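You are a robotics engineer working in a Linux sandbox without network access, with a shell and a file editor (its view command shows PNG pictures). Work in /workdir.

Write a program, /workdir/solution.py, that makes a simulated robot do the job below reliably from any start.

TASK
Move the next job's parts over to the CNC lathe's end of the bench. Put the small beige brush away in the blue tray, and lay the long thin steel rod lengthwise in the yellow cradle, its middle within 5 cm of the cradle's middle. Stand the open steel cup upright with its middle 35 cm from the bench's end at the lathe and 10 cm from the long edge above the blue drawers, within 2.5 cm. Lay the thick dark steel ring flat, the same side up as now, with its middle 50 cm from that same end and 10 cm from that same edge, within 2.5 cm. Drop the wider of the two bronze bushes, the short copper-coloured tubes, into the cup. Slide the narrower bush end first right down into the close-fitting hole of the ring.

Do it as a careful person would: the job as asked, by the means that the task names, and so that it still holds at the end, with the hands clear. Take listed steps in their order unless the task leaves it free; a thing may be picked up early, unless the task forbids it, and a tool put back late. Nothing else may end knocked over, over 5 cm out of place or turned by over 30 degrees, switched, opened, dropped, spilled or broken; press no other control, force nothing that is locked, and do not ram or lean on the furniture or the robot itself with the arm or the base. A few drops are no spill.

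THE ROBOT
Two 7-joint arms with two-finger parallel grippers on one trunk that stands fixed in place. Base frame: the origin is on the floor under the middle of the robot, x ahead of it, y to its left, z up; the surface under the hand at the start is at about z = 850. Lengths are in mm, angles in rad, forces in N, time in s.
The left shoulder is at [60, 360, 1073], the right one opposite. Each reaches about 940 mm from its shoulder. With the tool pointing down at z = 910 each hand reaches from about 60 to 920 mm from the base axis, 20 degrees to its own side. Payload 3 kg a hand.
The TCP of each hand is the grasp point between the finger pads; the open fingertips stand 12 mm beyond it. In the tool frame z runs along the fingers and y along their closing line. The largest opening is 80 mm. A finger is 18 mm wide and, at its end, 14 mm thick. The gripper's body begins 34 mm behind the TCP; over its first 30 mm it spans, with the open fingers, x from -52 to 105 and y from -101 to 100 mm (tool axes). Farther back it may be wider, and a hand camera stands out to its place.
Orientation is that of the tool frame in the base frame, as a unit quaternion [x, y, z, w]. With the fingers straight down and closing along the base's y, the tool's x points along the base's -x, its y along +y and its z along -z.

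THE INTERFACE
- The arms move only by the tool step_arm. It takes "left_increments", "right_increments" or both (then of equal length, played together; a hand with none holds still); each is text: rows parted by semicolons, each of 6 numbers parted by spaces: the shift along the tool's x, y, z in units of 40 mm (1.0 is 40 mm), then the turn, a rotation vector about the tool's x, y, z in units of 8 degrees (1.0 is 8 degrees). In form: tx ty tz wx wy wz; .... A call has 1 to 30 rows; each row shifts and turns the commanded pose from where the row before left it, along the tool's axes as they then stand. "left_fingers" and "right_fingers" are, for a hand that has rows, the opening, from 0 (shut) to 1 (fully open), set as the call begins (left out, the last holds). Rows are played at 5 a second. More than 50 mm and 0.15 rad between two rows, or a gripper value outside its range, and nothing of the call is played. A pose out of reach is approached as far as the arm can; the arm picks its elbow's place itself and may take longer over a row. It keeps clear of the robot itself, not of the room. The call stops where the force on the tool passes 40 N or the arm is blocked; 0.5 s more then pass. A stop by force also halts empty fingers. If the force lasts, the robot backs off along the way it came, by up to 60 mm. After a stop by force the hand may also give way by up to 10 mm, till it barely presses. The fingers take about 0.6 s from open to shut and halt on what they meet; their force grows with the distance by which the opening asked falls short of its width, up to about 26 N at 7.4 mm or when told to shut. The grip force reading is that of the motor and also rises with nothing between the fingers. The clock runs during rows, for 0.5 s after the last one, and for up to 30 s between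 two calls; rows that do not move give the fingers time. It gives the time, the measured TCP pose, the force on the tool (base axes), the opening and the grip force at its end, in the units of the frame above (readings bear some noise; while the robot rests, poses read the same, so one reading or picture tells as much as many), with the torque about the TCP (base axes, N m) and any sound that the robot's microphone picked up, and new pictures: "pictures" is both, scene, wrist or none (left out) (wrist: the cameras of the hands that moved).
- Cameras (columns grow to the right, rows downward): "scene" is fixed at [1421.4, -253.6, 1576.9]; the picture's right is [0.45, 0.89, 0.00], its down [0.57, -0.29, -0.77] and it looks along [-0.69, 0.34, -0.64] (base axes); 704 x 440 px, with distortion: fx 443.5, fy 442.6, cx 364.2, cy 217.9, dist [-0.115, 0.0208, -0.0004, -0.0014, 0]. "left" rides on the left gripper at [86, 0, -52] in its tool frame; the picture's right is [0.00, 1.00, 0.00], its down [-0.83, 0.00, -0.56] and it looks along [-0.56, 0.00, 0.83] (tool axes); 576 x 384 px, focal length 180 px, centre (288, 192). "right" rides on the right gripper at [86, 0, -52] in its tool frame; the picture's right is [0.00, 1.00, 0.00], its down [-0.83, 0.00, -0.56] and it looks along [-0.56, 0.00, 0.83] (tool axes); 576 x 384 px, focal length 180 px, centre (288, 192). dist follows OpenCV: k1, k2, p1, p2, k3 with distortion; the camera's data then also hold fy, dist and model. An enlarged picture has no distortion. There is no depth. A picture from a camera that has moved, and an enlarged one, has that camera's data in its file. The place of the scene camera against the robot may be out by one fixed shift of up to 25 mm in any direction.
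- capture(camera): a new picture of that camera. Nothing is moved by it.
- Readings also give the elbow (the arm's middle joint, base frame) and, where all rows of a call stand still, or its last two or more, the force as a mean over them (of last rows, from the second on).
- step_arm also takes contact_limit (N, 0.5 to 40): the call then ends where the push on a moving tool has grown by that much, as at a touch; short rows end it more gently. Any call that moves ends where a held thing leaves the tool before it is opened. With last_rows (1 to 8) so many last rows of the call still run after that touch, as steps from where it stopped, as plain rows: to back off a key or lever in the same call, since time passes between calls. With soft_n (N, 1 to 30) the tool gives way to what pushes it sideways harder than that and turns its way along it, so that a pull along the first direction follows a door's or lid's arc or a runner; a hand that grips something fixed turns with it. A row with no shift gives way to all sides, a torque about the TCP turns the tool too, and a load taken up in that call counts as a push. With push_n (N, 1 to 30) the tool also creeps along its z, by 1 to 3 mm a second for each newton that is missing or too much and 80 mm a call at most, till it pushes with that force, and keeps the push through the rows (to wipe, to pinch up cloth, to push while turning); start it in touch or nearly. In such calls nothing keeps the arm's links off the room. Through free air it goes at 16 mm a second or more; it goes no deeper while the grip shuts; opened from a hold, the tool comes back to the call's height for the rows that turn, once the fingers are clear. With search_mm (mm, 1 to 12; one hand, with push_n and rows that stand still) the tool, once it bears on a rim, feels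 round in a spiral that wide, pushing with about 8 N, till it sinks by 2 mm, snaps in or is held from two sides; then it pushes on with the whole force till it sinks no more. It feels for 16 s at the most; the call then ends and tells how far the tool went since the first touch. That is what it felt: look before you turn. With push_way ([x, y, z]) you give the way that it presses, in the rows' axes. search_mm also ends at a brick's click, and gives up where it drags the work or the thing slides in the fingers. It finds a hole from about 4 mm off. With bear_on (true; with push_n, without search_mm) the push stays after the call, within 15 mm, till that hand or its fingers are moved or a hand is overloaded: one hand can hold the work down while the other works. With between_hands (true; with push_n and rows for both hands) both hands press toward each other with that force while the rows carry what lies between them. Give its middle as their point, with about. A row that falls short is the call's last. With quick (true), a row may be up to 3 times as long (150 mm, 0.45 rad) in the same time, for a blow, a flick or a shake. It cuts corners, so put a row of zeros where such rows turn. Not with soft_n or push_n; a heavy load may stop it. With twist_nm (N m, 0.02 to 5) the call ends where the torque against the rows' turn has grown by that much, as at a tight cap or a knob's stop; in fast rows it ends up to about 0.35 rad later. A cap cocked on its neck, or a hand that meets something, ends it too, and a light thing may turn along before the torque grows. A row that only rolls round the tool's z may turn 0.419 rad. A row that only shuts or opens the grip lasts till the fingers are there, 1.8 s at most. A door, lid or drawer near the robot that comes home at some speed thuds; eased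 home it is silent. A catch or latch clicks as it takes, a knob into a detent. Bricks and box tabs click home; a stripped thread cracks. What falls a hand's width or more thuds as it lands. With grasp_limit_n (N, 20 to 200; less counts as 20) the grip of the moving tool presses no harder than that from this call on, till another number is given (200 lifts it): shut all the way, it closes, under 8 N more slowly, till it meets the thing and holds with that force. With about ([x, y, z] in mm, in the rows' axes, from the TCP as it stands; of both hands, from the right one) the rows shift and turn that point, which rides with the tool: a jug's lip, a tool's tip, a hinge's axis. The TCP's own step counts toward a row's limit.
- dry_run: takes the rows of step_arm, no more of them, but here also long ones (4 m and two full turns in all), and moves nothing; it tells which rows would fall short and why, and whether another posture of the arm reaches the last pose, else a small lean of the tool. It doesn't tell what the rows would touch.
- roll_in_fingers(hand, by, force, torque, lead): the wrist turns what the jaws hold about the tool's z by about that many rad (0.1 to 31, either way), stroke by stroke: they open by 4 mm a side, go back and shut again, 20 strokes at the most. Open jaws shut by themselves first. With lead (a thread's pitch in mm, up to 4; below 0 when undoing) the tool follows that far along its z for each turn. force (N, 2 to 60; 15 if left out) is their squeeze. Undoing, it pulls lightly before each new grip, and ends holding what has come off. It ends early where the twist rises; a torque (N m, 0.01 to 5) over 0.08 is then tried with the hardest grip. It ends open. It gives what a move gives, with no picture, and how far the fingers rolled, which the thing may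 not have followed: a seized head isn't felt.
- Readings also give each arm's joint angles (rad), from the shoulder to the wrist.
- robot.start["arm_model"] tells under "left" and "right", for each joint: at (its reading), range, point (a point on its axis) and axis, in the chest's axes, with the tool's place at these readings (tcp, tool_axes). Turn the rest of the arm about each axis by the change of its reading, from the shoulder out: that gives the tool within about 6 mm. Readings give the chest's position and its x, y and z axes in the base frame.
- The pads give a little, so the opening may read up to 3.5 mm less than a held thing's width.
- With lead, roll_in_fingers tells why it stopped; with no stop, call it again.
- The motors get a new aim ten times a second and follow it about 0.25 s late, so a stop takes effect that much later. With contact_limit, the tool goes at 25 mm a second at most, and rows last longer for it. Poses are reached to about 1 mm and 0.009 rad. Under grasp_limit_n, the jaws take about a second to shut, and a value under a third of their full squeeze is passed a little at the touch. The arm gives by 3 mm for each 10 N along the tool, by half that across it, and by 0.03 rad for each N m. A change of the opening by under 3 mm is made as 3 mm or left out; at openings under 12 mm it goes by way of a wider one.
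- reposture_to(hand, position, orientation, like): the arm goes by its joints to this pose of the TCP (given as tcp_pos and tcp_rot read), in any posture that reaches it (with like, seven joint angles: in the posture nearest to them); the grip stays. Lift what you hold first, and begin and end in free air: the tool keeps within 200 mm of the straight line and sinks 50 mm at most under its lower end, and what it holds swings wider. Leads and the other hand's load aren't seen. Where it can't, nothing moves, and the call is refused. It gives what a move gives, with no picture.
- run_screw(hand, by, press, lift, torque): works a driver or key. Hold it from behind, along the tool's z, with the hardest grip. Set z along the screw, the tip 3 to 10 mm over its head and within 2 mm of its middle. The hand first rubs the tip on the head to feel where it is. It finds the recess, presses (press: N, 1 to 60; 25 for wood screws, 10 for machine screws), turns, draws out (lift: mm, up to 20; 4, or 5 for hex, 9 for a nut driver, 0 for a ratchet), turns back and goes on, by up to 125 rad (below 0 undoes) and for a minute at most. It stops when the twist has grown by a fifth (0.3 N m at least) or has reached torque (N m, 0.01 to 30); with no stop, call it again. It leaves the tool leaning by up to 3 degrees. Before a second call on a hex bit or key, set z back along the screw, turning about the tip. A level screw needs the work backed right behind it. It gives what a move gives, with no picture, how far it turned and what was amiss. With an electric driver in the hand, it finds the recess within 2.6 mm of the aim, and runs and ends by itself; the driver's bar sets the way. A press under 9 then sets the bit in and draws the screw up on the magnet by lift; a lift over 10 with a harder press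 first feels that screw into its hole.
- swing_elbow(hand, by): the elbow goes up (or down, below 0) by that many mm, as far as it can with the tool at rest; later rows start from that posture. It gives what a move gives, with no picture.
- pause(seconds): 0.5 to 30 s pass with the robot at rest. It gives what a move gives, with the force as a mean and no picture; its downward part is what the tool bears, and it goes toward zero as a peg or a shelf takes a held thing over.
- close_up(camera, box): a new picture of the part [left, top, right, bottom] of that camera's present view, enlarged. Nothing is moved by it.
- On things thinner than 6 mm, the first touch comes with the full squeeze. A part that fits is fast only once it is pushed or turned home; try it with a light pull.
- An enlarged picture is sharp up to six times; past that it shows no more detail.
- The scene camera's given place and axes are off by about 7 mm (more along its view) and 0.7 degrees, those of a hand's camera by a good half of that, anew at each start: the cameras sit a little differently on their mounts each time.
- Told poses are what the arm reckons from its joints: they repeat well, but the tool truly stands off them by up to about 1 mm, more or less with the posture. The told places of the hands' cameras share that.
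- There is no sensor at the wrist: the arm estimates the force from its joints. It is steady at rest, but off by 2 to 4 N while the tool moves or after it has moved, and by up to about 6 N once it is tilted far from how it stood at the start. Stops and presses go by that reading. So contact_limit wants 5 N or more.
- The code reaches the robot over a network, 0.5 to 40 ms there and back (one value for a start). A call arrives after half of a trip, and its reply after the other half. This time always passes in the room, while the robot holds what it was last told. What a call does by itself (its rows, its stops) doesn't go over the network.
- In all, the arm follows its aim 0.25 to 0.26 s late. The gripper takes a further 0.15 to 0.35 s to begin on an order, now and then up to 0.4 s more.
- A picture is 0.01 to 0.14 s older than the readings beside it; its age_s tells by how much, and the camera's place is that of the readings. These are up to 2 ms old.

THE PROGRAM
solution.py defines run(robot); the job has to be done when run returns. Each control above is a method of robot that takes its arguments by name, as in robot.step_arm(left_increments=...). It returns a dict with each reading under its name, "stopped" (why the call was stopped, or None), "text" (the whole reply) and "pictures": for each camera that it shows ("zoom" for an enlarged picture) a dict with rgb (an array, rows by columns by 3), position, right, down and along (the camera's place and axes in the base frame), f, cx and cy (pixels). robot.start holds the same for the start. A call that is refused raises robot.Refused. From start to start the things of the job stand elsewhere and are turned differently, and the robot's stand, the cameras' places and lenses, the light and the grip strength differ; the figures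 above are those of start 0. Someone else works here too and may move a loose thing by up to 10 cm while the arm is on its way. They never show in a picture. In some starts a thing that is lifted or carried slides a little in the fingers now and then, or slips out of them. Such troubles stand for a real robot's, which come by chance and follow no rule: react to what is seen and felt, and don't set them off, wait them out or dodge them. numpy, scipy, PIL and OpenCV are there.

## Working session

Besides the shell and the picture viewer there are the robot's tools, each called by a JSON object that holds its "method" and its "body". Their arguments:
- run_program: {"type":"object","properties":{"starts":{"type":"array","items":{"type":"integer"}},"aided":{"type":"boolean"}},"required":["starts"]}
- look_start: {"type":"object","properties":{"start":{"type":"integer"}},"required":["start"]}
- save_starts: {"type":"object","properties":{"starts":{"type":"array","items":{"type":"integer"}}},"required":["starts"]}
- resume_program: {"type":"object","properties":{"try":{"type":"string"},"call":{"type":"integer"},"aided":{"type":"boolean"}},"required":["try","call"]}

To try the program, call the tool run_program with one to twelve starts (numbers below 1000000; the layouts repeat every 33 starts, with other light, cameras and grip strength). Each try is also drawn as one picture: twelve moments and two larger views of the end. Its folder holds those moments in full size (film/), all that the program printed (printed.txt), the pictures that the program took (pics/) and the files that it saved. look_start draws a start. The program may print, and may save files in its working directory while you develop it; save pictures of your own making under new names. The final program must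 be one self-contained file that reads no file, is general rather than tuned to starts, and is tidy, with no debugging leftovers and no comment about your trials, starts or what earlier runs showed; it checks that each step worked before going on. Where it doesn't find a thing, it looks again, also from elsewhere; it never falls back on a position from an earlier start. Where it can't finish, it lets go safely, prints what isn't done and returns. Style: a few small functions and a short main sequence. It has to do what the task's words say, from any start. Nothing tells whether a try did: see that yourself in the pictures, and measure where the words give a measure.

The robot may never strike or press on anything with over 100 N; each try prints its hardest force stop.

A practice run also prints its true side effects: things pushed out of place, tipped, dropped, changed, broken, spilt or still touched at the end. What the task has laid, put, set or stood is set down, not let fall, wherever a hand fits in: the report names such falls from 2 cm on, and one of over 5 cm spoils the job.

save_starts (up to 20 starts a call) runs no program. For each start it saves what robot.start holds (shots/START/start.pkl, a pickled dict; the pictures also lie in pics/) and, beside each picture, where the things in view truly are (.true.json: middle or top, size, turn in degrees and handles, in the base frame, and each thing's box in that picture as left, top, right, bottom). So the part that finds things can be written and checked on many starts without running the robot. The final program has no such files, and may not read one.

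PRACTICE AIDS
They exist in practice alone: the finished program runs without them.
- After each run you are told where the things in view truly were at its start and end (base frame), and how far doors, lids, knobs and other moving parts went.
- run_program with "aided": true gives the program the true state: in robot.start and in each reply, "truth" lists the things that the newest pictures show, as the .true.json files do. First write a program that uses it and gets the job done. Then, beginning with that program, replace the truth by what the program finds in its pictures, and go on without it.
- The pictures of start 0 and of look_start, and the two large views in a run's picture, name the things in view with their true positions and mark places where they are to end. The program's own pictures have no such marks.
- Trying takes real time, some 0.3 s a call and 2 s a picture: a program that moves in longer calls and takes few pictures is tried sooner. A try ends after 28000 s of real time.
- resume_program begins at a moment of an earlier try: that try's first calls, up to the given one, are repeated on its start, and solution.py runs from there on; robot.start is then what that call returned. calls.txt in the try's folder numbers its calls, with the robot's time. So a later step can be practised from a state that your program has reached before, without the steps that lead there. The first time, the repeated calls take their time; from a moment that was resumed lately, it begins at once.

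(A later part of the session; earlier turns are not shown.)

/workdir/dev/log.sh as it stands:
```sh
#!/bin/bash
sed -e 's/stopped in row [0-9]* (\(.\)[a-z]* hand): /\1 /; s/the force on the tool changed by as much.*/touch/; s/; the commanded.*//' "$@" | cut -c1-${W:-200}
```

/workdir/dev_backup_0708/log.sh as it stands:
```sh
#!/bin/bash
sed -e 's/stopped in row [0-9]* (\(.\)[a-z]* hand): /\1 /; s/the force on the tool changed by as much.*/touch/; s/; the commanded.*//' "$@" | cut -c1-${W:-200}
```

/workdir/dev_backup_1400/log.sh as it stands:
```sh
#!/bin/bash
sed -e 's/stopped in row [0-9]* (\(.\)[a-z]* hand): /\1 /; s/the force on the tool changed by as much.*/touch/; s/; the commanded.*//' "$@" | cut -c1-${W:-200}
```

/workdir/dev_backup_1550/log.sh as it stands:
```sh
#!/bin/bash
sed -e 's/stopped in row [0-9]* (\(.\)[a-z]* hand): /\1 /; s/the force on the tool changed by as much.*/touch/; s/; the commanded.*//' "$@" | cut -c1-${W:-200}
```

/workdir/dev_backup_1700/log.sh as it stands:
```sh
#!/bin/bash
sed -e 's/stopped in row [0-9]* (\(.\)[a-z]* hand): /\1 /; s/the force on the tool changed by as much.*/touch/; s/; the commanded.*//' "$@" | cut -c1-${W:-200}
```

{"method": "run_program", "body": {"starts": [233,234,235,236,237,238,239,240], "aided": true}}

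```text
start 233: the program ran to its end; ended at 457 s after 192 calls; force stops 0; side effects: none; picture: runs/045_start233/film.png
truly, at the start (base frame, mm): small hand brush middle [790.0, -200.0, 877.0], turned 0.0 degrees; bush tray top [944.0, 248.0, 854.0], turned 64.0 degrees; long drift middle [611.0, 341.0, 858.0], turned -176.0 degrees; yellow cradle seat top [790.0, -200.0, 877.0], turned -90.0 degrees; steel housing middle [566.0, -122.0, 880.0], turned -139.0 degrees; bench front strip top [645.0, 100.0, 850.0], turned -90.0 degrees; ring gauge middle [700.0, 40.0, 862.0], turned -90.0 degrees; large bronze bush middle [655.0, 133.0, 867.0], turned 90.0 degrees; small bronze bush middle [598.0, 291.0, 867.0], turned -95.0 degrees; ring gauge bore top [700.0, 40.0, 850.0], turned -90.0 degrees; work light switch middle [610.0, -607.0, 1208.0], turned to 30.0 degrees (shut -30.0, open 30.0); speed dial middle [750.0, -607.0, 1208.0], turned to 0.0 degrees (shut -50.0, open 50.0); turret index button middle [600.0, -612.0, 1078.0], slid to -0.0 (shut 0.0, open 4.0); chuck button middle [700.0, -612.0, 1078.0], slid to -0.0 (shut 0.0, open 4.0); yellow cradle middle [790.0, -200.0, 881.0], turned -90.0 degrees; cycle stop button middle [800.0, -612.0, 1078.0], slid to -0.0 (shut 0.0, open 4.0)
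truly, at the end (base frame, mm): small hand brush middle [943.0, 239.0, 871.0], turned 159.0 degrees; bush tray top [944.0, 248.0, 854.0], turned 64.0 degrees; long drift middle [790.0, -193.0, 868.0], turned 90.0 degrees; yellow cradle seat top [790.0, -200.0, 877.0], turned -90.0 degrees; steel housing middle [566.0, -122.0, 880.0], turned -139.0 degrees; bench front strip top [645.0, 100.0, 850.0], turned -90.0 degrees; ring gauge middle [700.0, 40.0, 862.0], turned -90.0 degrees; large bronze bush middle [655.0, 133.0, 867.0], turned 90.0 degrees; small bronze bush middle [598.0, 291.0, 867.0], turned -95.0 degrees; ring gauge bore top [700.0, 40.0, 850.0], turned -90.0 degrees; lube button middle [400.0, -612.0, 1078.0], slid to -0.0 (shut 0.0, open 4.0); lathe emergency stop middle [440.0, -595.0, 1205.0], slid to 0.0 (shut 0.0, open 7.0); spindle jog button middle [500.0, -612.0, 1078.0], slid to -0.0 (shut 0.0, open 4.0); turret index button middle [600.0, -612.0, 1078.0], slid to -0.0 (shut 0.0, open 4.0); work light switch middle [610.0, -607.0, 1208.0], turned to 30.0 degrees (shut -30.0, open 30.0); chuck button middle [700.0, -612.0, 1078.0], slid to -0.0 (shut 0.0, open 4.0)
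truly, parts that move: work light switch turns from -30 (shut) to 30 (open) degrees: 30 at the start, 30 to 30 on the way, 30 at the end; speed dial turns from -50 (shut) to 50 (open) degrees: 0 at the start, 0 to 0 on the way, 0 at the end; turret index button slides from 0 (shut) to 4 (open) mm: -0 at the start, -0 to -0 on the way, -0 at the end; chuck button slides from 0 (shut) to 4 (open) mm: -0 at the start, -0 to -0 on the way, -0 at the end; cycle stop button slides from 0 (shut) to 4 (open) mm: -0 at the start, -0 to -0 on the way, -0 at the end; right bench drawer slides from 0 (shut) to 400 (open) mm: 0 at the start, 0 to 0 on the way, 0 at the end; kitchen scale tare button slides from 0 (shut) to 2 (open) mm: -0 at the start, -0 to -0 on the way, -0 at the end; left bench drawer slides from 0 (shut) to 400 (open) mm: 0 at the start, 0 to 0 on the way, 0 at the end
!! drop brush 110 [892.6 162.9 925.   -0.3  -0.    0. ]
Trying again, as the brush was lost on the way.
!! drop rod 75 [ 786.1 -131.2  923.     1.6    0.     0. ]
Trying again, as the rod was lost on the way.

start 234: the program ran to its end; ended at 612 s after 268 calls; force stops 0; side effects: none; picture: runs/045_start234/film.png
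truly, at the start (base frame, mm): small hand brush middle [840.0, -200.0, 877.0], turned 0.0 degrees; bush tray top [972.0, 321.0, 854.0], turned 52.0 degrees; long drift middle [785.0, 338.0, 858.0], turned -102.0 degrees; yellow cradle seat top [840.0, -200.0, 877.0], turned -90.0 degrees; steel housing middle [639.0, -35.0, 880.0], turned -170.0 degrees; bench front strip top [695.0, 100.0, 850.0], turned -90.0 degrees; ring gauge middle [738.0, 27.0, 862.0], turned 6.0 degrees; large bronze bush middle [680.0, 313.0, 867.0], turned -42.0 degrees; small bronze bush middle [615.0, 220.0, 867.0], turned -90.0 degrees; ring gauge bore top [738.0, 27.0, 850.0], turned 6.0 degrees; yellow cradle middle [840.0, -200.0, 881.0], turned -90.0 degrees; work light switch middle [660.0, -607.0, 1208.0], turned to 30.0 degrees (shut -30.0, open 30.0); lathe emergency stop middle [490.0, -595.0, 1205.0], slid to 0.0 (shut 0.0, open 7.0); turret index button middle [650.0, -612.0, 1078.0], slid to -0.0 (shut 0.0, open 4.0); spindle jog button middle [550.0, -612.0, 1078.0], slid to -0.0 (shut 0.0, open 4.0); chuck button middle [750.0, -612.0, 1078.0], slid to -0.0 (shut 0.0, open 4.0)
truly, at the end (base frame, mm): small hand brush middle [958.0, 299.0, 871.0], turned 5.0 degrees; bush tray top [972.0, 320.0, 854.0], turned 53.0 degrees; long drift middle [804.0, -202.0, 895.0], turned -110.0 degrees; yellow cradle seat top [840.0, -200.0, 877.0], turned -90.0 degrees; steel housing middle [639.0, -35.0, 880.0], turned -170.0 degrees; bench front strip top [695.0, 100.0, 850.0], turned -90.0 degrees; ring gauge middle [738.0, 27.0, 862.0], turned 6.0 degrees; large bronze bush middle [680.0, 313.0, 867.0], turned -42.0 degrees; small bronze bush middle [615.0, 220.0, 867.0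], turned -90.0 degrees; ring gauge bore top [738.0, 27.0, 850.0], turned 6.0 degrees; lube button middle [450.0, -612.0, 1078.0], slid to -0.0 (shut 0.0, open 4.0); lathe emergency stop middle [490.0, -595.0, 1205.0], slid to 0.0 (shut 0.0, open 7.0); spindle jog button middle [550.0, -612.0, 1078.0], slid to -0.0 (shut 0.0, open 4.0); turret index button middle [650.0, -612.0, 1078.0], slid to -0.0 (shut 0.0, open 4.0); work light switch middle [660.0, -607.0, 1208.0], turned to 30.0 degrees (shut -30.0, open 30.0)
truly, parts that move: work light switch turns from -30 (shut) to 30 (open) degrees: 30 at the start, 30 to 30 on the way, 30 at the end; lathe emergency stop slides from 0 (shut) to 7 (open) mm: 0 at the start, 0 to 0 on the way, 0 at the end; turret index button slides from 0 (shut) to 4 (open) mm: -0 at the start, -0 to -0 on the way, -0 at the end; spindle jog button slides from 0 (shut) to 4 (open) mm: -0 at the start, -0 to -0 on the way, -0 at the end; chuck button slides from 0 (shut) to 4 (open) mm: -0 at the start, -0 to -0 on the way, -0 at the end; right bench drawer slides from 0 (shut) to 400 (open) mm: 0 at the start, 0 to 0 on the way, 0 at the end; lube button slides from 0 (shut) to 4 (open) mm: -0 at the start, -0 to -0 on the way, -0 at the end; kitchen scale tare button slides from 0 (shut) to 2 (open) mm: -0 at the start, -0 to -0 on the way, -0 at the end
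!! drop brush 105 [919.2 237.4 925.   -0.4  -0.    0. ]
Trying again, as the brush was lost on the way.
!! drop rod 42 [ 799.8 -199.3  965.3   -1.9    0.1    0. ]
Trying again, as the rod was lost on the way.
Not done: the rod does not get to its place

start 235: the program ran to its end; ended at 346 s after 150 calls; force stops 0; side effects: none; picture: runs/045_start235/film.png
truly, at the start (base frame, mm): small hand brush middle [790.0, -200.0, 877.0], turned 0.0 degrees; bush tray top [811.0, 349.0, 854.0], turned -94.0 degrees; long drift middle [604.0, 326.0, 858.0], turned -31.0 degrees; yellow cradle seat top [790.0, -200.0, 877.0], turned -90.0 degrees; steel housing middle [637.0, -136.0, 880.0], turned 126.0 degrees; bench front strip top [645.0, 100.0, 850.0], turned -90.0 degrees; ring gauge middle [765.0, 52.0, 862.0], turned -100.0 degrees; large bronze bush middle [617.0, 69.0, 867.0], turned -134.0 degrees; small bronze bush middle [573.0, 137.0, 867.0], turned 46.0 degrees; ring gauge bore top [765.0, 52.0, 850.0], turned -100.0 degrees; work light switch middle [610.0, -607.0, 1208.0], turned to 30.0 degrees (shut -30.0, open 30.0); turret index button middle [600.0, -612.0, 1078.0], slid to -0.0 (shut 0.0, open 4.0); speed dial middle [750.0, -607.0, 1208.0], turned to 0.0 degrees (shut -50.0, open 50.0); chuck button middle [700.0, -612.0, 1078.0], slid to -0.0 (shut 0.0, open 4.0); cycle stop button middle [800.0, -612.0, 1078.0], slid to -0.0 (shut 0.0, open 4.0); blue bush tray middle [811.0, 349.0, 865.0], turned -94.0 degrees
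truly, at the end (base frame, mm): small hand brush middle [810.0, 349.0, 871.0], turned 50.0 degrees; bush tray top [811.0, 349.0, 854.0], turned -94.0 degrees; long drift middle [790.0, -191.0, 868.0], turned 90.0 degrees; yellow cradle seat top [790.0, -200.0, 877.0], turned -90.0 degrees; steel housing middle [637.0, -136.0, 880.0], turned 126.0 degrees; bench front strip top [645.0, 100.0, 850.0], turned -90.0 degrees; ring gauge middle [765.0, 52.0, 862.0], turned -100.0 degrees; large bronze bush middle [617.0, 69.0, 867.0], turned -134.0 degrees; small bronze bush middle [573.0, 137.0, 867.0], turned 46.0 degrees; ring gauge bore top [765.0, 52.0, 850.0], turned -100.0 degrees; lube button middle [400.0, -612.0, 1078.0], slid to -0.0 (shut 0.0, open 4.0); lathe emergency stop middle [440.0, -595.0, 1205.0], slid to 0.0 (shut 0.0, open 7.0); spindle jog button middle [500.0, -612.0, 1078.0], slid to -0.0 (shut 0.0, open 4.0); turret index button middle [600.0, -612.0, 1078.0], slid to -0.0 (shut 0.0, open 4.0); work light switch middle [610.0, -607.0, 1208.0], turned to 30.0 degrees (shut -30.0, open 30.0); chuck button middle [700.0, -612.0, 1078.0], slid to -0.0 (shut 0.0, open 4.0)
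truly, parts that move: work light switch turns from -30 (shut) to 30 (open) degrees: 30 at the start, 30 to 30 on the way, 30 at the end; turret index button slides from 0 (shut) to 4 (open) mm: -0 at the start, -0 to -0 on the way, -0 at the end; speed dial turns from -50 (shut) to 50 (open) degrees: 0 at the start, 0 to 0 on the way, 0 at the end; chuck button slides from 0 (shut) to 4 (open) mm: -0 at the start, -0 to -0 on the way, -0 at the end; cycle stop button slides from 0 (shut) to 4 (open) mm: -0 at the start, -0 to -0 on the way, -0 at the end; right bench drawer slides from 0 (shut) to 400 (open) mm: 0 at the start, 0 to 0 on the way, 0 at the end; kitchen scale tare button slides from 0 (shut) to 2 (open) mm: -0 at the start, -0 to -0 on the way, -0 at the end; left bench drawer slides from 0 (shut) to 400 (open) mm: 0 at the start, 0 to 0 on the way, 0 at the end
!! drop brush 86 [730.6 360.6 925.    1.5   0.   -0. ]
Trying again, as the brush was lost on the way.
!! drop rod 74 [ 788.4 -124.5  923.     1.5   -0.    -0. ]
Trying again, as the rod was lost on the way.

start 236: the program ran to its end; ended at 484 s after 207 calls; force stops 0; side effects: none; picture: runs/045_start236/film.png
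truly, at the start (base frame, mm): small hand brush middle [790.0, -250.0, 877.0], turned 0.0 degrees; bush tray top [859.0, 78.0, 854.0], turned -83.0 degrees; long drift middle [768.0, 446.0, 858.0], turned 12.0 degrees; yellow cradle seat top [790.0, -250.0, 877.0], turned -90.0 degrees; steel housing middle [625.0, -221.0, 880.0], turned -4.0 degrees; bench front strip top [645.0, 50.0, 850.0], turned -90.0 degrees; ring gauge middle [700.0, -10.0, 862.0], turned -90.0 degrees; large bronze bush middle [718.0, 281.0, 867.0], turned 139.0 degrees; small bronze bush middle [645.0, 194.0, 867.0], turned 168.0 degrees; ring gauge bore top [700.0, -10.0, 850.0], turned -90.0 degrees; yellow cradle middle [790.0, -250.0, 881.0], turned -90.0 degrees; turret index button middle [600.0, -662.0, 1078.0], slid to -0.0 (shut 0.0, open 4.0); lathe emergency stop middle [440.0, -645.0, 1205.0], slid to 0.0 (shut 0.0, open 7.0); spindle jog button middle [500.0, -662.0, 1078.0], slid to -0.0 (shut 0.0, open 4.0); right bench drawer middle [697.0, -267.0, 734.0], slid to 0.0 (shut 0.0, open 400.0)
truly, at the end (base frame, mm): small hand brush middle [862.0, 77.0, 871.0], turned -177.0 degrees; bush tray top [862.0, 78.0, 854.0], turned -82.0 degrees; long drift middle [791.0, -243.0, 868.0], turned 90.0 degrees; yellow cradle seat top [790.0, -250.0, 877.0], turned -90.0 degrees; steel housing middle [625.0, -221.0, 880.0], turned -4.0 degrees; bench front strip top [645.0, 50.0, 850.0], turned -90.0 degrees; ring gauge middle [700.0, -10.0, 862.0], turned -90.0 degrees; large bronze bush middle [718.0, 281.0, 867.0], turned 139.0 degrees; small bronze bush middle [645.0, 194.0, 867.0], turned 168.0 degrees; ring gauge bore top [700.0, -10.0, 850.0], turned -90.0 degrees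; lathe emergency stop middle [440.0, -645.0, 1205.0], slid to 0.0 (shut 0.0, open 7.0); lube button middle [400.0, -662.0, 1078.0], slid to -0.0 (shut 0.0, open 4.0); spindle jog button middle [500.0, -662.0, 1078.0], slid to -0.0 (shut 0.0, open 4.0); turret index button middle [600.0, -662.0, 1078.0], slid to -0.0 (shut 0.0, open 4.0)
truly, parts that move: turret index button slides from 0 (shut) to 4 (open) mm: -0 at the start, -0 to -0 on the way, -0 at the end; lathe emergency stop slides from 0 (shut) to 7 (open) mm: 0 at the start, 0 to 0 on the way, 0 at the end; spindle jog button slides from 0 (shut) to 4 (open) mm: -0 at the start, -0 to -0 on the way, -0 at the end; right bench drawer slides from 0 (shut) to 400 (open) mm: 0 at the start, 0 to 0 on the way, 0 at the end; cycle stop button slides from 0 (shut) to 4 (open) mm: -0 at the start, -0 to -0 on the way, -0 at the end; lube button slides from 0 (shut) to 4 (open) mm: -0 at the start, -0 to -0 on the way, -0 at the end; kitchen scale tare button slides from 0 (shut) to 2 (open) mm: -0 at the start, -0 to -0 on the way, -0 at the end; left bench drawer slides from 0 (shut) to 400 (open) mm: 0 at the start, 0 to 0 on the way, 0 at the end
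!! drop brush 85 [785.2 100.5 925.   -1.    0.   -0. ]
Trying again, as the brush was lost on the way.
!! drop rod 130 [ 792.6 -125.4  937.     1.5   -0.    -0. ]
Trying again, as the rod was lost on the way.

start 237: the program ran to its end; ended at 643 s after 270 calls; force stops 0; side effects: swarf brush tipped; picture: runs/045_start237/film.png
truly, at the start (base frame, mm): small hand brush middle [790.0, -150.0, 877.0], turned 0.0 degrees; bush tray top [882.0, 315.0, 854.0], turned -152.0 degrees; long drift middle [673.0, 438.0, 858.0], turned -123.0 degrees; yellow cradle seat top [790.0, -150.0, 877.0], turned -90.0 degrees; steel housing middle [565.0, 25.0, 880.0], turned 133.0 degrees; bench front strip top [645.0, 150.0, 850.0], turned -90.0 degrees; ring gauge middle [681.0, 88.0, 862.0], turned -102.0 degrees; large bronze bush middle [713.0, 216.0, 867.0], turned 95.0 degrees; small bronze bush middle [544.0, 276.0, 867.0], turned 91.0 degrees; ring gauge bore top [681.0, 88.0, 850.0], turned -102.0 degrees; yellow cradle middle [790.0, -150.0, 881.0], turned -90.0 degrees; lathe emergency stop middle [440.0, -545.0, 1205.0], slid to 0.0 (shut 0.0, open 7.0); work light switch middle [610.0, -557.0, 1208.0], turned to 30.0 degrees (shut -30.0, open 30.0)
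truly, at the end (base frame, mm): small hand brush middle [562.0, -147.0, 868.0], turned 54.0 degrees; bush tray top [882.0, 315.0, 854.0], turned -152.0 degrees; long drift middle [790.0, -152.0, 868.0], turned 90.0 degrees; yellow cradle seat top [790.0, -150.0, 877.0], turned -90.0 degrees; steel housing middle [565.0, 25.0, 880.0], turned 133.0 degrees; bench front strip top [645.0, 150.0, 850.0], turned -90.0 degrees; ring gauge middle [681.0, 88.0, 862.0], turned -102.0 degrees; large bronze bush middle [713.0, 216.0, 867.0], turned 95.0 degrees; small bronze bush middle [544.0, 276.0, 867.0], turned 91.0 degrees; ring gauge bore top [681.0, 88.0, 850.0], turned -102.0 degrees; lube button middle [400.0, -562.0, 1078.0], slid to -0.0 (shut 0.0, open 4.0); lathe emergency stop middle [440.0, -545.0, 1205.0], slid to 0.0 (shut 0.0, open 7.0); spindle jog button middle [500.0, -562.0, 1078.0], slid to -0.0 (shut 0.0, open 4.0); turret index button middle [600.0, -562.0, 1078.0], slid to -0.0 (shut 0.0, open 4.0); work light switch middle [610.0, -557.0, 1208.0], turned to 30.0 degrees (shut -30.0, open 30.0); chuck button middle [700.0, -562.0, 1078.0], slid to -0.0 (shut 0.0, open 4.0)
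truly, parts that move: lathe emergency stop slides from 0 (shut) to 7 (open) mm: 0 at the start, 0 to 0 on the way, 0 at the end; work light switch turns from -30 (shut) to 30 (open) degrees: 30 at the start, 30 to 30 on the way, 30 at the end; turret index button slides from 0 (shut) to 4 (open) mm: -0 at the start, -0 to -0 on the way, -0 at the end; chuck button slides from 0 (shut) to 4 (open) mm: -0 at the start, -0 to -0 on the way, -0 at the end; spindle jog button slides from 0 (shut) to 4 (open) mm: -0 at the start, -0 to -0 on the way, -0 at the end; cycle stop button slides from 0 (shut) to 4 (open) mm: -0 at the start, -0 to -0 on the way, -0 at the end; lube button slides from 0 (shut) to 4 (open) mm: -0 at the start, -0 to -0 on the way, -0 at the end; right bench drawer slides from 0 (shut) to 400 (open) mm: 0 at the start, 0 to 0 on the way, 0 at the end
!! drop brush 71 [838.8 372.1 925.    0.5   0.   -0. ]
Trying again, as the brush was lost on the way.
Trying again, as the hand does not get down to the brush.
!! drop rod 87 [ 703.5 -146.9  935.     0.9   -0.     0. ]
Trying again, as the rod was lost on the way.
Not done: the brush was not found

start 238: the program ran to its end; ended at 246 s after 105 calls; force stops 0; side effects: swarf brush tipped; swarf brush was dropped, not set down; small hand brush was let fall 7 cm into its place; picture: runs/045_start238/film.png
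truly, at the start (base frame, mm): small hand brush middle [790.0, -200.0, 877.0], turned 0.0 degrees; bush tray top [927.0, 325.0, 854.0], turned 16.0 degrees; long drift middle [557.0, 264.0, 858.0], turned 87.0 degrees; yellow cradle seat top [790.0, -200.0, 877.0], turned -90.0 degrees; steel housing middle [580.0, -16.0, 880.0], turned 124.0 degrees; bench front strip top [645.0, 100.0, 850.0], turned -90.0 degrees; ring gauge middle [700.0, 40.0, 862.0], turned -90.0 degrees; large bronze bush middle [638.0, 180.0, 867.0], turned -31.0 degrees; small bronze bush middle [616.0, 75.0, 867.0], turned -146.0 degrees; ring gauge bore top [700.0, 40.0, 850.0], turned -90.0 degrees; lathe emergency stop middle [440.0, -595.0, 1205.0], slid to 0.0 (shut 0.0, open 7.0); yellow cradle middle [790.0, -200.0, 881.0], turned -90.0 degrees; work light switch middle [610.0, -607.0, 1208.0], turned to 30.0 degrees (shut -30.0, open 30.0); spindle jog button middle [500.0, -612.0, 1078.0], slid to -0.0 (shut 0.0, open 4.0); turret index button middle [600.0, -612.0, 1078.0], slid to -0.0 (shut 0.0, open 4.0); blue bush tray middle [927.0, 325.0, 865.0], turned 16.0 degrees
truly, at the end (base frame, mm): small hand brush middle [935.0, 167.0, 868.0], turned -135.0 degrees; bush tray top [927.0, 326.0, 854.0], turned 16.0 degrees; long drift middle [790.0, -196.0, 868.0], turned 90.0 degrees; yellow cradle seat top [790.0, -200.0, 877.0], turned -90.0 degrees; steel housing middle [580.0, -16.0, 880.0], turned 124.0 degrees; bench front strip top [645.0, 100.0, 850.0], turned -90.0 degrees; ring gauge middle [700.0, 40.0, 862.0], turned -90.0 degrees; large bronze bush middle [638.0, 180.0, 867.0], turned -31.0 degrees; small bronze bush middle [616.0, 75.0, 867.0], turned -146.0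 degrees; ring gauge bore top [700.0, 40.0, 850.0], turned -90.0 degrees; lube button middle [400.0, -612.0, 1078.0], slid to -0.0 (shut 0.0, open 4.0); lathe emergency stop middle [440.0, -595.0, 1205.0], slid to 0.0 (shut 0.0, open 7.0); spindle jog button middle [500.0, -612.0, 1078.0], slid to -0.0 (shut 0.0, open 4.0); turret index button middle [600.0, -612.0, 1078.0], slid to -0.0 (shut 0.0, open 4.0); work light switch middle [610.0, -607.0, 1208.0], turned to 30.0 degrees (shut -30.0, open 30.0); main switch middle [440.0, -609.0, 1408.0], turned to 45.0 degrees (shut -45.0, open 45.0)
truly, parts that move: lathe emergency stop slides from 0 (shut) to 7 (open) mm: 0 at the start, 0 to 0 on the way, 0 at the end; work light switch turns from -30 (shut) to 30 (open) degrees: 30 at the start, 30 to 30 on the way, 30 at the end; spindle jog button slides from 0 (shut) to 4 (open) mm: -0 at the start, -0 to -0 on the way, -0 at the end; turret index button slides from 0 (shut) to 4 (open) mm: -0 at the start, -0 to -0 on the way, -0 at the end; lube button slides from 0 (shut) to 4 (open) mm: -0 at the start, -0 to -0 on the way, -0 at the end; chuck button slides from 0 (shut) to 4 (open) mm: -0 at the start, -0 to -0 on the way, -0 at the end; right bench drawer slides from 0 (shut) to 400 (open) mm: 0 at the start, 0 to 0 on the way, 0 at the end; main switch turns from -45 (shut) to 45 (open) degrees: 45 at the start, 45 to 45 on the way, 45 at the end
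!! drop brush 79 [932.2 248.4 925.1   0.1  -0.   -0. ]
Trying again, as the brush was lost on the way.
!! drop rod 47 [ 796.7 -153.1  931.2    1.5   -0.    -0. ]
Trying again, as the rod was lost on the way.
Not done: no hand can bring the brush to its place

start 239: the program ran to its end; ended at 476 s after 188 calls; force stops 0; side effects: none; picture: runs/045_start239/film.png
truly, at the start (base frame, mm): small hand brush middle [790.0, -200.0, 877.0], turned 0.0 degrees; bush tray top [938.0, 281.0, 854.0], turned 145.0 degrees; long drift middle [560.0, 266.0, 858.0], turned 112.0 degrees; yellow cradle seat top [790.0, -200.0, 877.0], turned -90.0 degrees; steel housing middle [577.0, -24.0, 880.0], turned -165.0 degrees; bench front strip top [645.0, 100.0, 850.0], turned -90.0 degrees; ring gauge middle [765.0, 119.0, 862.0], turned -108.0 degrees; large bronze bush middle [683.0, 330.0, 867.0], turned -131.0 degrees; small bronze bush middle [655.0, 231.0, 867.0], turned 174.0 degrees; ring gauge bore top [765.0, 119.0, 850.0], turned -108.0 degrees; yellow cradle middle [790.0, -200.0, 881.0], turned -90.0 degrees; work light switch middle [610.0, -607.0, 1208.0], turned to 30.0 degrees (shut -30.0, open 30.0); lathe emergency stop middle [440.0, -595.0, 1205.0], slid to 0.0 (shut 0.0, open 7.0); left bench drawer middle [697.0, 417.0, 734.0], slid to 0.0 (shut 0.0, open 400.0); turret index button middle [600.0, -612.0, 1078.0], slid to -0.0 (shut 0.0, open 4.0)
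truly, at the end (base frame, mm): small hand brush middle [930.0, 297.0, 871.0], turned -11.0 degrees; bush tray top [938.0, 281.0, 854.0], turned 145.0 degrees; long drift middle [791.0, -192.0, 868.0], turned 90.0 degrees; yellow cradle seat top [790.0, -200.0, 877.0], turned -90.0 degrees; steel housing middle [577.0, -24.0, 880.0], turned -165.0 degrees; bench front strip top [645.0, 100.0, 850.0], turned -90.0 degrees; ring gauge middle [765.0, 119.0, 862.0], turned -108.0 degrees; large bronze bush middle [683.0, 330.0, 867.0], turned -131.0 degrees; small bronze bush middle [655.0, 231.0, 867.0], turned 174.0 degrees; ring gauge bore top [765.0, 119.0, 850.0], turned -108.0 degrees; lube button middle [400.0, -612.0, 1078.0], slid to -0.0 (shut 0.0, open 4.0); lathe emergency stop middle [440.0, -595.0, 1205.0], slid to 0.0 (shut 0.0, open 7.0); spindle jog button middle [500.0, -612.0, 1078.0], slid to -0.0 (shut 0.0, open 4.0); turret index button middle [600.0, -612.0, 1078.0], slid to -0.0 (shut 0.0, open 4.0); work light switch middle [610.0, -607.0, 1208.0], turned to 30.0 degrees (shut -30.0, open 30.0); chuck button middle [700.0, -612.0, 1078.0], slid to -0.0 (shut 0.0, open 4.0)
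truly, parts that move: work light switch turns from -30 (shut) to 30 (open) degrees: 30 at the start, 30 to 30 on the way, 30 at the end; lathe emergency stop slides from 0 (shut) to 7 (open) mm: 0 at the start, 0 to 0 on the way, 0 at the end; left bench drawer slides from 0 (shut) to 400 (open) mm: 0 at the start, 0 to 0 on the way, 0 at the end; turret index button slides from 0 (shut) to 4 (open) mm: -0 at the start, -0 to -0 on the way, -0 at the end; chuck button slides from 0 (shut) to 4 (open) mm: -0 at the start, -0 to -0 on the way, -0 at the end; spindle jog button slides from 0 (shut) to 4 (open) mm: -0 at the start, -0 to -0 on the way, -0 at the end; right bench drawer slides from 0 (shut) to 400 (open) mm: 0 at the start, 0 to 0 on the way, 0 at the end; lube button slides from 0 (shut) to 4 (open) mm: -0 at the start, -0 to -0 on the way, -0 at the end
!! drop brush 69 [900.7 231.9 925.   -0.6  -0.   -0. ]
Trying again, as the brush was lost on the way.
!! drop rod 76 [ 786.9 -128.9  923.     1.5    0.    -0. ]
Trying again, as the rod was lost on the way.

start 240: the program ran to its end; ended at 512 s after 216 calls; force stops 0; side effects: none; picture: runs/045_start240/film.png
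truly, at the start (base frame, mm): small hand brush middle [790.0, -200.0, 877.0], turned 0.0 degrees; bush tray top [957.0, 199.0, 854.0], turned -106.0 degrees; long drift middle [592.0, 391.0, 858.0], turned 119.0 degrees; yellow cradle seat top [790.0, -200.0, 877.0], turned -90.0 degrees; steel housing middle [565.0, -93.0, 880.0], turned 168.0 degrees; bench front strip top [645.0, 100.0, 850.0], turned -90.0 degrees; ring gauge middle [684.0, 49.0, 862.0], turned -163.0 degrees; large bronze bush middle [699.0, 214.0, 867.0], turned 97.0 degrees; small bronze bush middle [603.0, 188.0, 867.0], turned 50.0 degrees; ring gauge bore top [684.0, 49.0, 850.0], turned -163.0 degrees
truly, at the end (base frame, mm): small hand brush middle [957.0, 182.0, 871.0], turned 158.0 degrees; bush tray top [957.0, 200.0, 854.0], turned -106.0 degrees; long drift middle [790.0, -193.0, 868.0], turned 90.0 degrees; yellow cradle seat top [790.0, -200.0, 877.0], turned -90.0 degrees; steel housing middle [565.0, -93.0, 880.0], turned 168.0 degrees; bench front strip top [645.0, 100.0, 850.0], turned -90.0 degrees; ring gauge middle [684.0, 49.0, 862.0], turned -163.0 degrees; large bronze bush middle [699.0, 214.0, 867.0], turned 97.0 degrees; small bronze bush middle [603.0, 188.0, 867.0], turned 50.0 degrees; ring gauge bore top [684.0, 49.0, 850.0], turned -163.0 degrees; lube button middle [400.0, -612.0, 1078.0], slid to -0.0 (shut 0.0, open 4.0); lathe emergency stop middle [440.0, -595.0, 1205.0], slid to 0.0 (shut 0.0, open 7.0); spindle jog button middle [500.0, -612.0, 1078.0], slid to -0.0 (shut 0.0, open 4.0); turret index button middle [600.0, -612.0, 1078.0], slid to -0.0 (shut 0.0, open 4.0); work light switch middle [610.0, -607.0, 1208.0], turned to 30.0 degrees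 (shut -30.0, open 30.0); chuck button middle [700.0, -612.0, 1078.0], slid to -0.0 (shut 0.0, open 4.0)
truly, parts that move: turret index button slides from 0 (shut) to 4 (open) mm: -0 at the start, -0 to -0 on the way, -0 at the end; chuck button slides from 0 (shut) to 4 (open) mm: -0 at the start, -0 to -0 on the way, -0 at the end; work light switch turns from -30 (shut) to 30 (open) degrees: 30 at the start, 30 to 30 on the way, 30 at the end; spindle jog button slides from 0 (shut) to 4 (open) mm: -0 at the start, -0 to -0 on the way, -0 at the end; cycle stop button slides from 0 (shut) to 4 (open) mm: -0 at the start, -0 to -0 on the way, -0 at the end; lube button slides from 0 (shut) to 4 (open) mm: -0 at the start, -0 to -0 on the way, -0 at the end; lathe emergency stop slides from 0 (shut) to 7 (open) mm: 0 at the start, 0 to 0 on the way, 0 at the end; kitchen scale tare button slides from 0 (shut) to 2 (open) mm: -0 at the start, -0 to -0 on the way, -0 at the end
!! drop brush 108 [929.3 102.7 925.   -0.4   0.    0. ]
Trying again, as the brush was lost on the way.
!! drop rod 94 [ 790.4 -110.4  923.     1.6   -0.     0. ]
Trying again, as the rod was lost on the way.
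```

```bash
cd /workdir; for s in 237 238; do echo == $s; W=190 dev/log.sh runs/045_start$s/log.txt | grep -v "look . $" | sed -n 3,75p; done
```

```text
== 237
brush right relay None [ 788.99 -146.12  885.5    -0.01   -0.     -0.  ] [ 0.   0.  25.5  0.  -0.  -0. ]
    [26] look r BRUS 0.84 [0.6 1.3 0.  0. ]
    [28] look r BRUS 0.84 [0.4 1.4 0.  0. ]
    [36] look r HELD [-1.2  0.  -1.4] tilt 1 w 35.4
      [38] stop [592.7, 160.2, 876.5] [-0.6, -1.9, 1.1] 35.4 r touch
      [39] stop [592.8, 160.4, 876.5] [-0.5, -1.8, 1.2] 35.4 r touch
    [43] look r BRUS 0.83 [ 1.3  0.5  0.  -0. ]
brush left direct None [582.82 150.56 875.42   0.78   0.15   0.15] [-13.73   0.    25.42   0.     0.21  -0.  ]
    [47] look l BRUS 0.82 [-0.2  0.6  0.  -0. ]
    [49] look l BRUS 0.82 [ 0.2  0.5  0.  -0. ]
!! drop brush 71 [838.8 372.1 925.    0.5   0.   -0. ]
Trying again, as the brush was lost on the way.
    [60] look l BRUS 10.76 [-0.8  1.2  0.  -3.1] tilt 90
brush left relay None [802.07 410.19 875.5    1.05  -0.    -0.  ] [13.   0.  25.5  0.  -0.  -0. ]
    [62] look l BRUS 10.77 [-1.4  0.9  0.   3.1] tilt 90
    [64] look l BRUS 10.73 [-1.2  0.9  0.   3.1] tilt 90
    [71] look l HELD [ 1.4 -0.2  0.3] tilt 90 w 33.6
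      [73] stop [581.9, 150.6, 876.7] [0.8, 0.8, -0.7] 33.6 l touch
      [74] stop [582.1, 150.5, 876.7] [0.7, 0.3, -0.1] 33.6 l touch
    [78] look l BRUS 10.73 [-1.2  0.7  0.  -3.1] tilt 90
brush right direct turn_over [553.47 180.46 869.47   2.36   0.56  -0.55] [28.47  0.   19.47  0.   -0.79 -0.  ]
    [82] look r BRUS 10.69 [-1.6  1.1  0.  -3.1] tilt 90
    [84] look r BRUS 10.53 [ 0.6  0.7  0.  -3.1] tilt 90
brush left relay None [625.94 209.23 875.5   -0.91  -0.    -0.  ] [-13.    0.   25.5   0.   -0.   -0. ]
    [89] look l BRUS 10.75 [-0.6  0.5  0.   3.1] tilt 90
    [91] look l BRUS 10.75 [-0.7  0.5  0.   3.1] tilt 90
    [97] look l HELD [ 0.3 -0.3  0.5] tilt 90 w 33.6
      [99] stop [563.7, 168.6, 876.4] [0.9, 0.0, 2.6] 33.6 l touch
      [100] stop [563.2, 168.6, 876.5] [0.7, -0.4, 1.2] 33.6 l touch
    [104] look l BRUS 10.73 [-0.8  1.   0.  -3.1] tilt 90
brush right direct turn_over [553.   180.41 869.47   2.36   0.56  -0.55] [28.47  0.   19.47  0.   -0.79 -0.  ]
    [108] look r BRUS 10.68 [-2.3  1.3  0.  -3.1] tilt 90
    [110] look r BRUS 10.72 [-1.6  1.4  0.  -3.1] tilt 90
    [117] look r HELD [-1.6  0.3  0.3] tilt 90 w 33.6
      [120] stop [593.7, -128.1, 927.1] [1.2, -2.5, 2.3] 33.6 r touch
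      [121] stop [593.6, -128.2, 927.1] [1.0, -2.8, 2.1] 33.6 r touch
      [124] stop [593.4, -126.7, 984.5] [2.7, -1.6, 1.3] 55.8 r the arm was blocked
      [124] joints right [-1.07  0.83  1.43  2.24 -0.51  0.56 -0.78] [ 593. -127.  984.]
      [125] stop [592.7, -126.9, 984.4] [2.7, -2.1, 0.9] 55.8 r the arm was blocked (forearm on something outside)
      [125] joints right [-1.07  0.83  1.43  2.24 -0.5   0.56 -0.79] [ 593. -127.  984.]
Trying again, as the hand does not get down to the brush.
      [126] joints right [-1.07  0.83  1.43  2.24 -0.5   0.56 -0.79] [ 593. -127.  984.]
    [127] look r BRUS None [-14.7   2.    0.    2.7] tilt 90
      [128] joints right [-2.29  1.14  2.56  2.64 -0.52  1.57  0.58] [ 341. -360. 1130.]
    [131] look r BRUS None [-14.7   2.    0.    2.7] tilt 90
    [133] look r BRUS None [-14.7   2.    0.    2.7] tilt 90
    [136] look r BRUS None [-14.7   2.    0.    2.7] tilt 90
    [138] look r BRUS None [-14.7   2.    0.    2.7] tilt 90
    [140] look r BRUS None [-14.7   2.    0.    2.7] tilt 90
    [144] look l BRUS None [-14.7   2.    0.    2.7] tilt 90
    [146] look l BRUS None [-14.7   2.    0.    2.7] tilt 90
    [148] look l BRUS None [-14.7   2.    0.    2.7] tilt 90
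    [150] look l BRUS None [-14.7   2.    0.    2.7] tilt 90
    [152] look l BRUS None [-14.7   2.    0.    2.7] tilt 90
    [154] look l BRUS None [-14.7   2.    0.    2.7] tilt 90
    [156] look l BRUS None [-14.7   2.    0.    2.7] tilt 90
    [158] look l BRUS None [-14.7   2.    0.    2.7] tilt 90
    [162] look r BRUS None [-14.7   2.    0.    2.7] tilt 90
    [164] look r BRUS None [-14.7   2.    0.    2.7] tilt 90
    [168] look l BRUS None [-14.7   2.    0.    2.7] tilt 90
    [170] look l BRUS None [-14.7   2.    0.    2.7] tilt 90
    [172] look l BRUS None [-14.7   2.    0.    2.7] tilt 90
    [174] look l BRUS None [-14.7   2.    0.    2.7] tilt 90
    [176] look l BRUS None [-14.7   2.    0.    2.7] tilt 90
    [178] look l BRUS None [-14.7   2.    0.    2.7] tilt 90
    [180] look l BRUS None [-14.7   2.    0.    2.7] tilt 90
    [182] look l BRUS None [-14.7   2.    0.    2.7] tilt 90
rod left relay None [688.04 461.6  864.     1.    -0.    -0.  ] [-28.     0.    14.     3.14  -0.    -0.  ]
    [184] look l brus None [-14.7   2.    0.    2.7] tilt 90 | ROD 0.65 [-0.4 -0.2  0.   0. ]
    [186] look l brus None [-14.7   2.    0.    2.7] tilt 90 | ROD 0.64 [-1.2 -0.5  0.   0. ]
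    [194] look l brus None [-14.7   2.    0.    2.7] tilt 90 | HELD [-2.7 -0.4 -0.7] tilt 1 w 17.4
      [196] stop [552.6, 160.2, 865.0] [0.7, 1.0, -2.3] 17.4 l touch
      [197] stop [552.1, 160.4, 864.8] [1.0, -0.2, -2.1] 17.4 l touch
== 238
brush right relay None [ 814.84 -198.03  885.25    3.08    0.38   -0.02] [-24.69   0.    25.25   0.    -0.38  -0.  ]
    [27] look r BRUS 0.84 [ 1.4  0.2  0.  -3.1]
    [29] look r BRUS 0.85 [1.4 0.9 0.  3.1]
    [37] look r HELD [ 1.9  0.4 -0.5] tilt 0 w 35.5
      [39] stop [715.0, 152.1, 876.4] [1.0, -0.8, 1.9] 35.5 r touch
      [40] stop [713.8, 152.4, 876.7] [1.3, -1.0, 2.5] 35.5 r touch
    [44] look r BRUS 0.76 [1.3 0.  0.  3.1]
brush left direct None [715.76 153.26 875.25  -2.62  -0.33  -0.19] [-27.31   0.    25.25   0.     0.38  -0.  ]
    [50] look l BRUS 0.71 [ 0.9 -0.2  0.  -3.1]
    [52] look l BRUS 0.66 [ 1.3 -0.7  0.  -3.1]
!! drop brush 79 [932.2 248.4 925.1   0.1  -0.   -0. ]
Trying again, as the brush was lost on the way.
    [63] look l BRUS 0.73 [ -0.2 -10.1   0.    3.1] tilt 90
rod right direct None [557.6  237.9  864.     1.49  -0.    -0.  ] [-28.   0.  14.   0.  -0.  -0.]
    [67] look r ROD 0.68 [ 2.  -0.8  0.  -0. ]
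    [69] look r ROD 0.61 [ 0.9 -0.6  0.  -0. ]
      [75] stop [574.3, 232.0, 922.1] [0.6, 0.0, 2.6] 0.0 r the held thing left the tool
!! drop rod 47 [ 796.7 -153.1  931.2    1.5   -0.    -0. ]
Trying again, as the rod was lost on the way.
    [80] look r ROD 0.66 [ 1.  -0.1  0.   0. ]
rod right direct None [564.87 236.06 864.     1.49  -0.    -0.  ] [-28.   0.  14.   0.  -0.  -0.]
    [82] look r ROD 0.69 [ 1.  -0.4  0.   0. ]
    [84] look r ROD 0.62 [ 0.6 -0.5  0.   0. ]
    [93] look r CRAD 0.85 [0.  0.5 0.  0. ] | HELD [-3.1  0.1 -0.5] tilt 2 w 17.5
      [95] stop [791.6, -221.7, 874.5] [0.2, 0.2, 0.2] 17.5 r touch
      [96] stop [790.4, -221.4, 874.5] [0.4, 1.1, -0.1] 17.5 r touch
    [100] look r ROD 0.54 [-1.9 -0.5  0.  -0. ]
Not done: no hand can bring the brush to its place
END {'brush': ([935.0, 167.0, 868.0], -135.0, 90), 'tray': ([927.0, 326.0, 854.0], 16.0, None), 'rod': ([790.0, -196.0, 868.0], 90.0, 0), 'cup': ([580.0, -16.0, 880.0], 124.0, 0), 'strip': (
real 438 cpu 30
```

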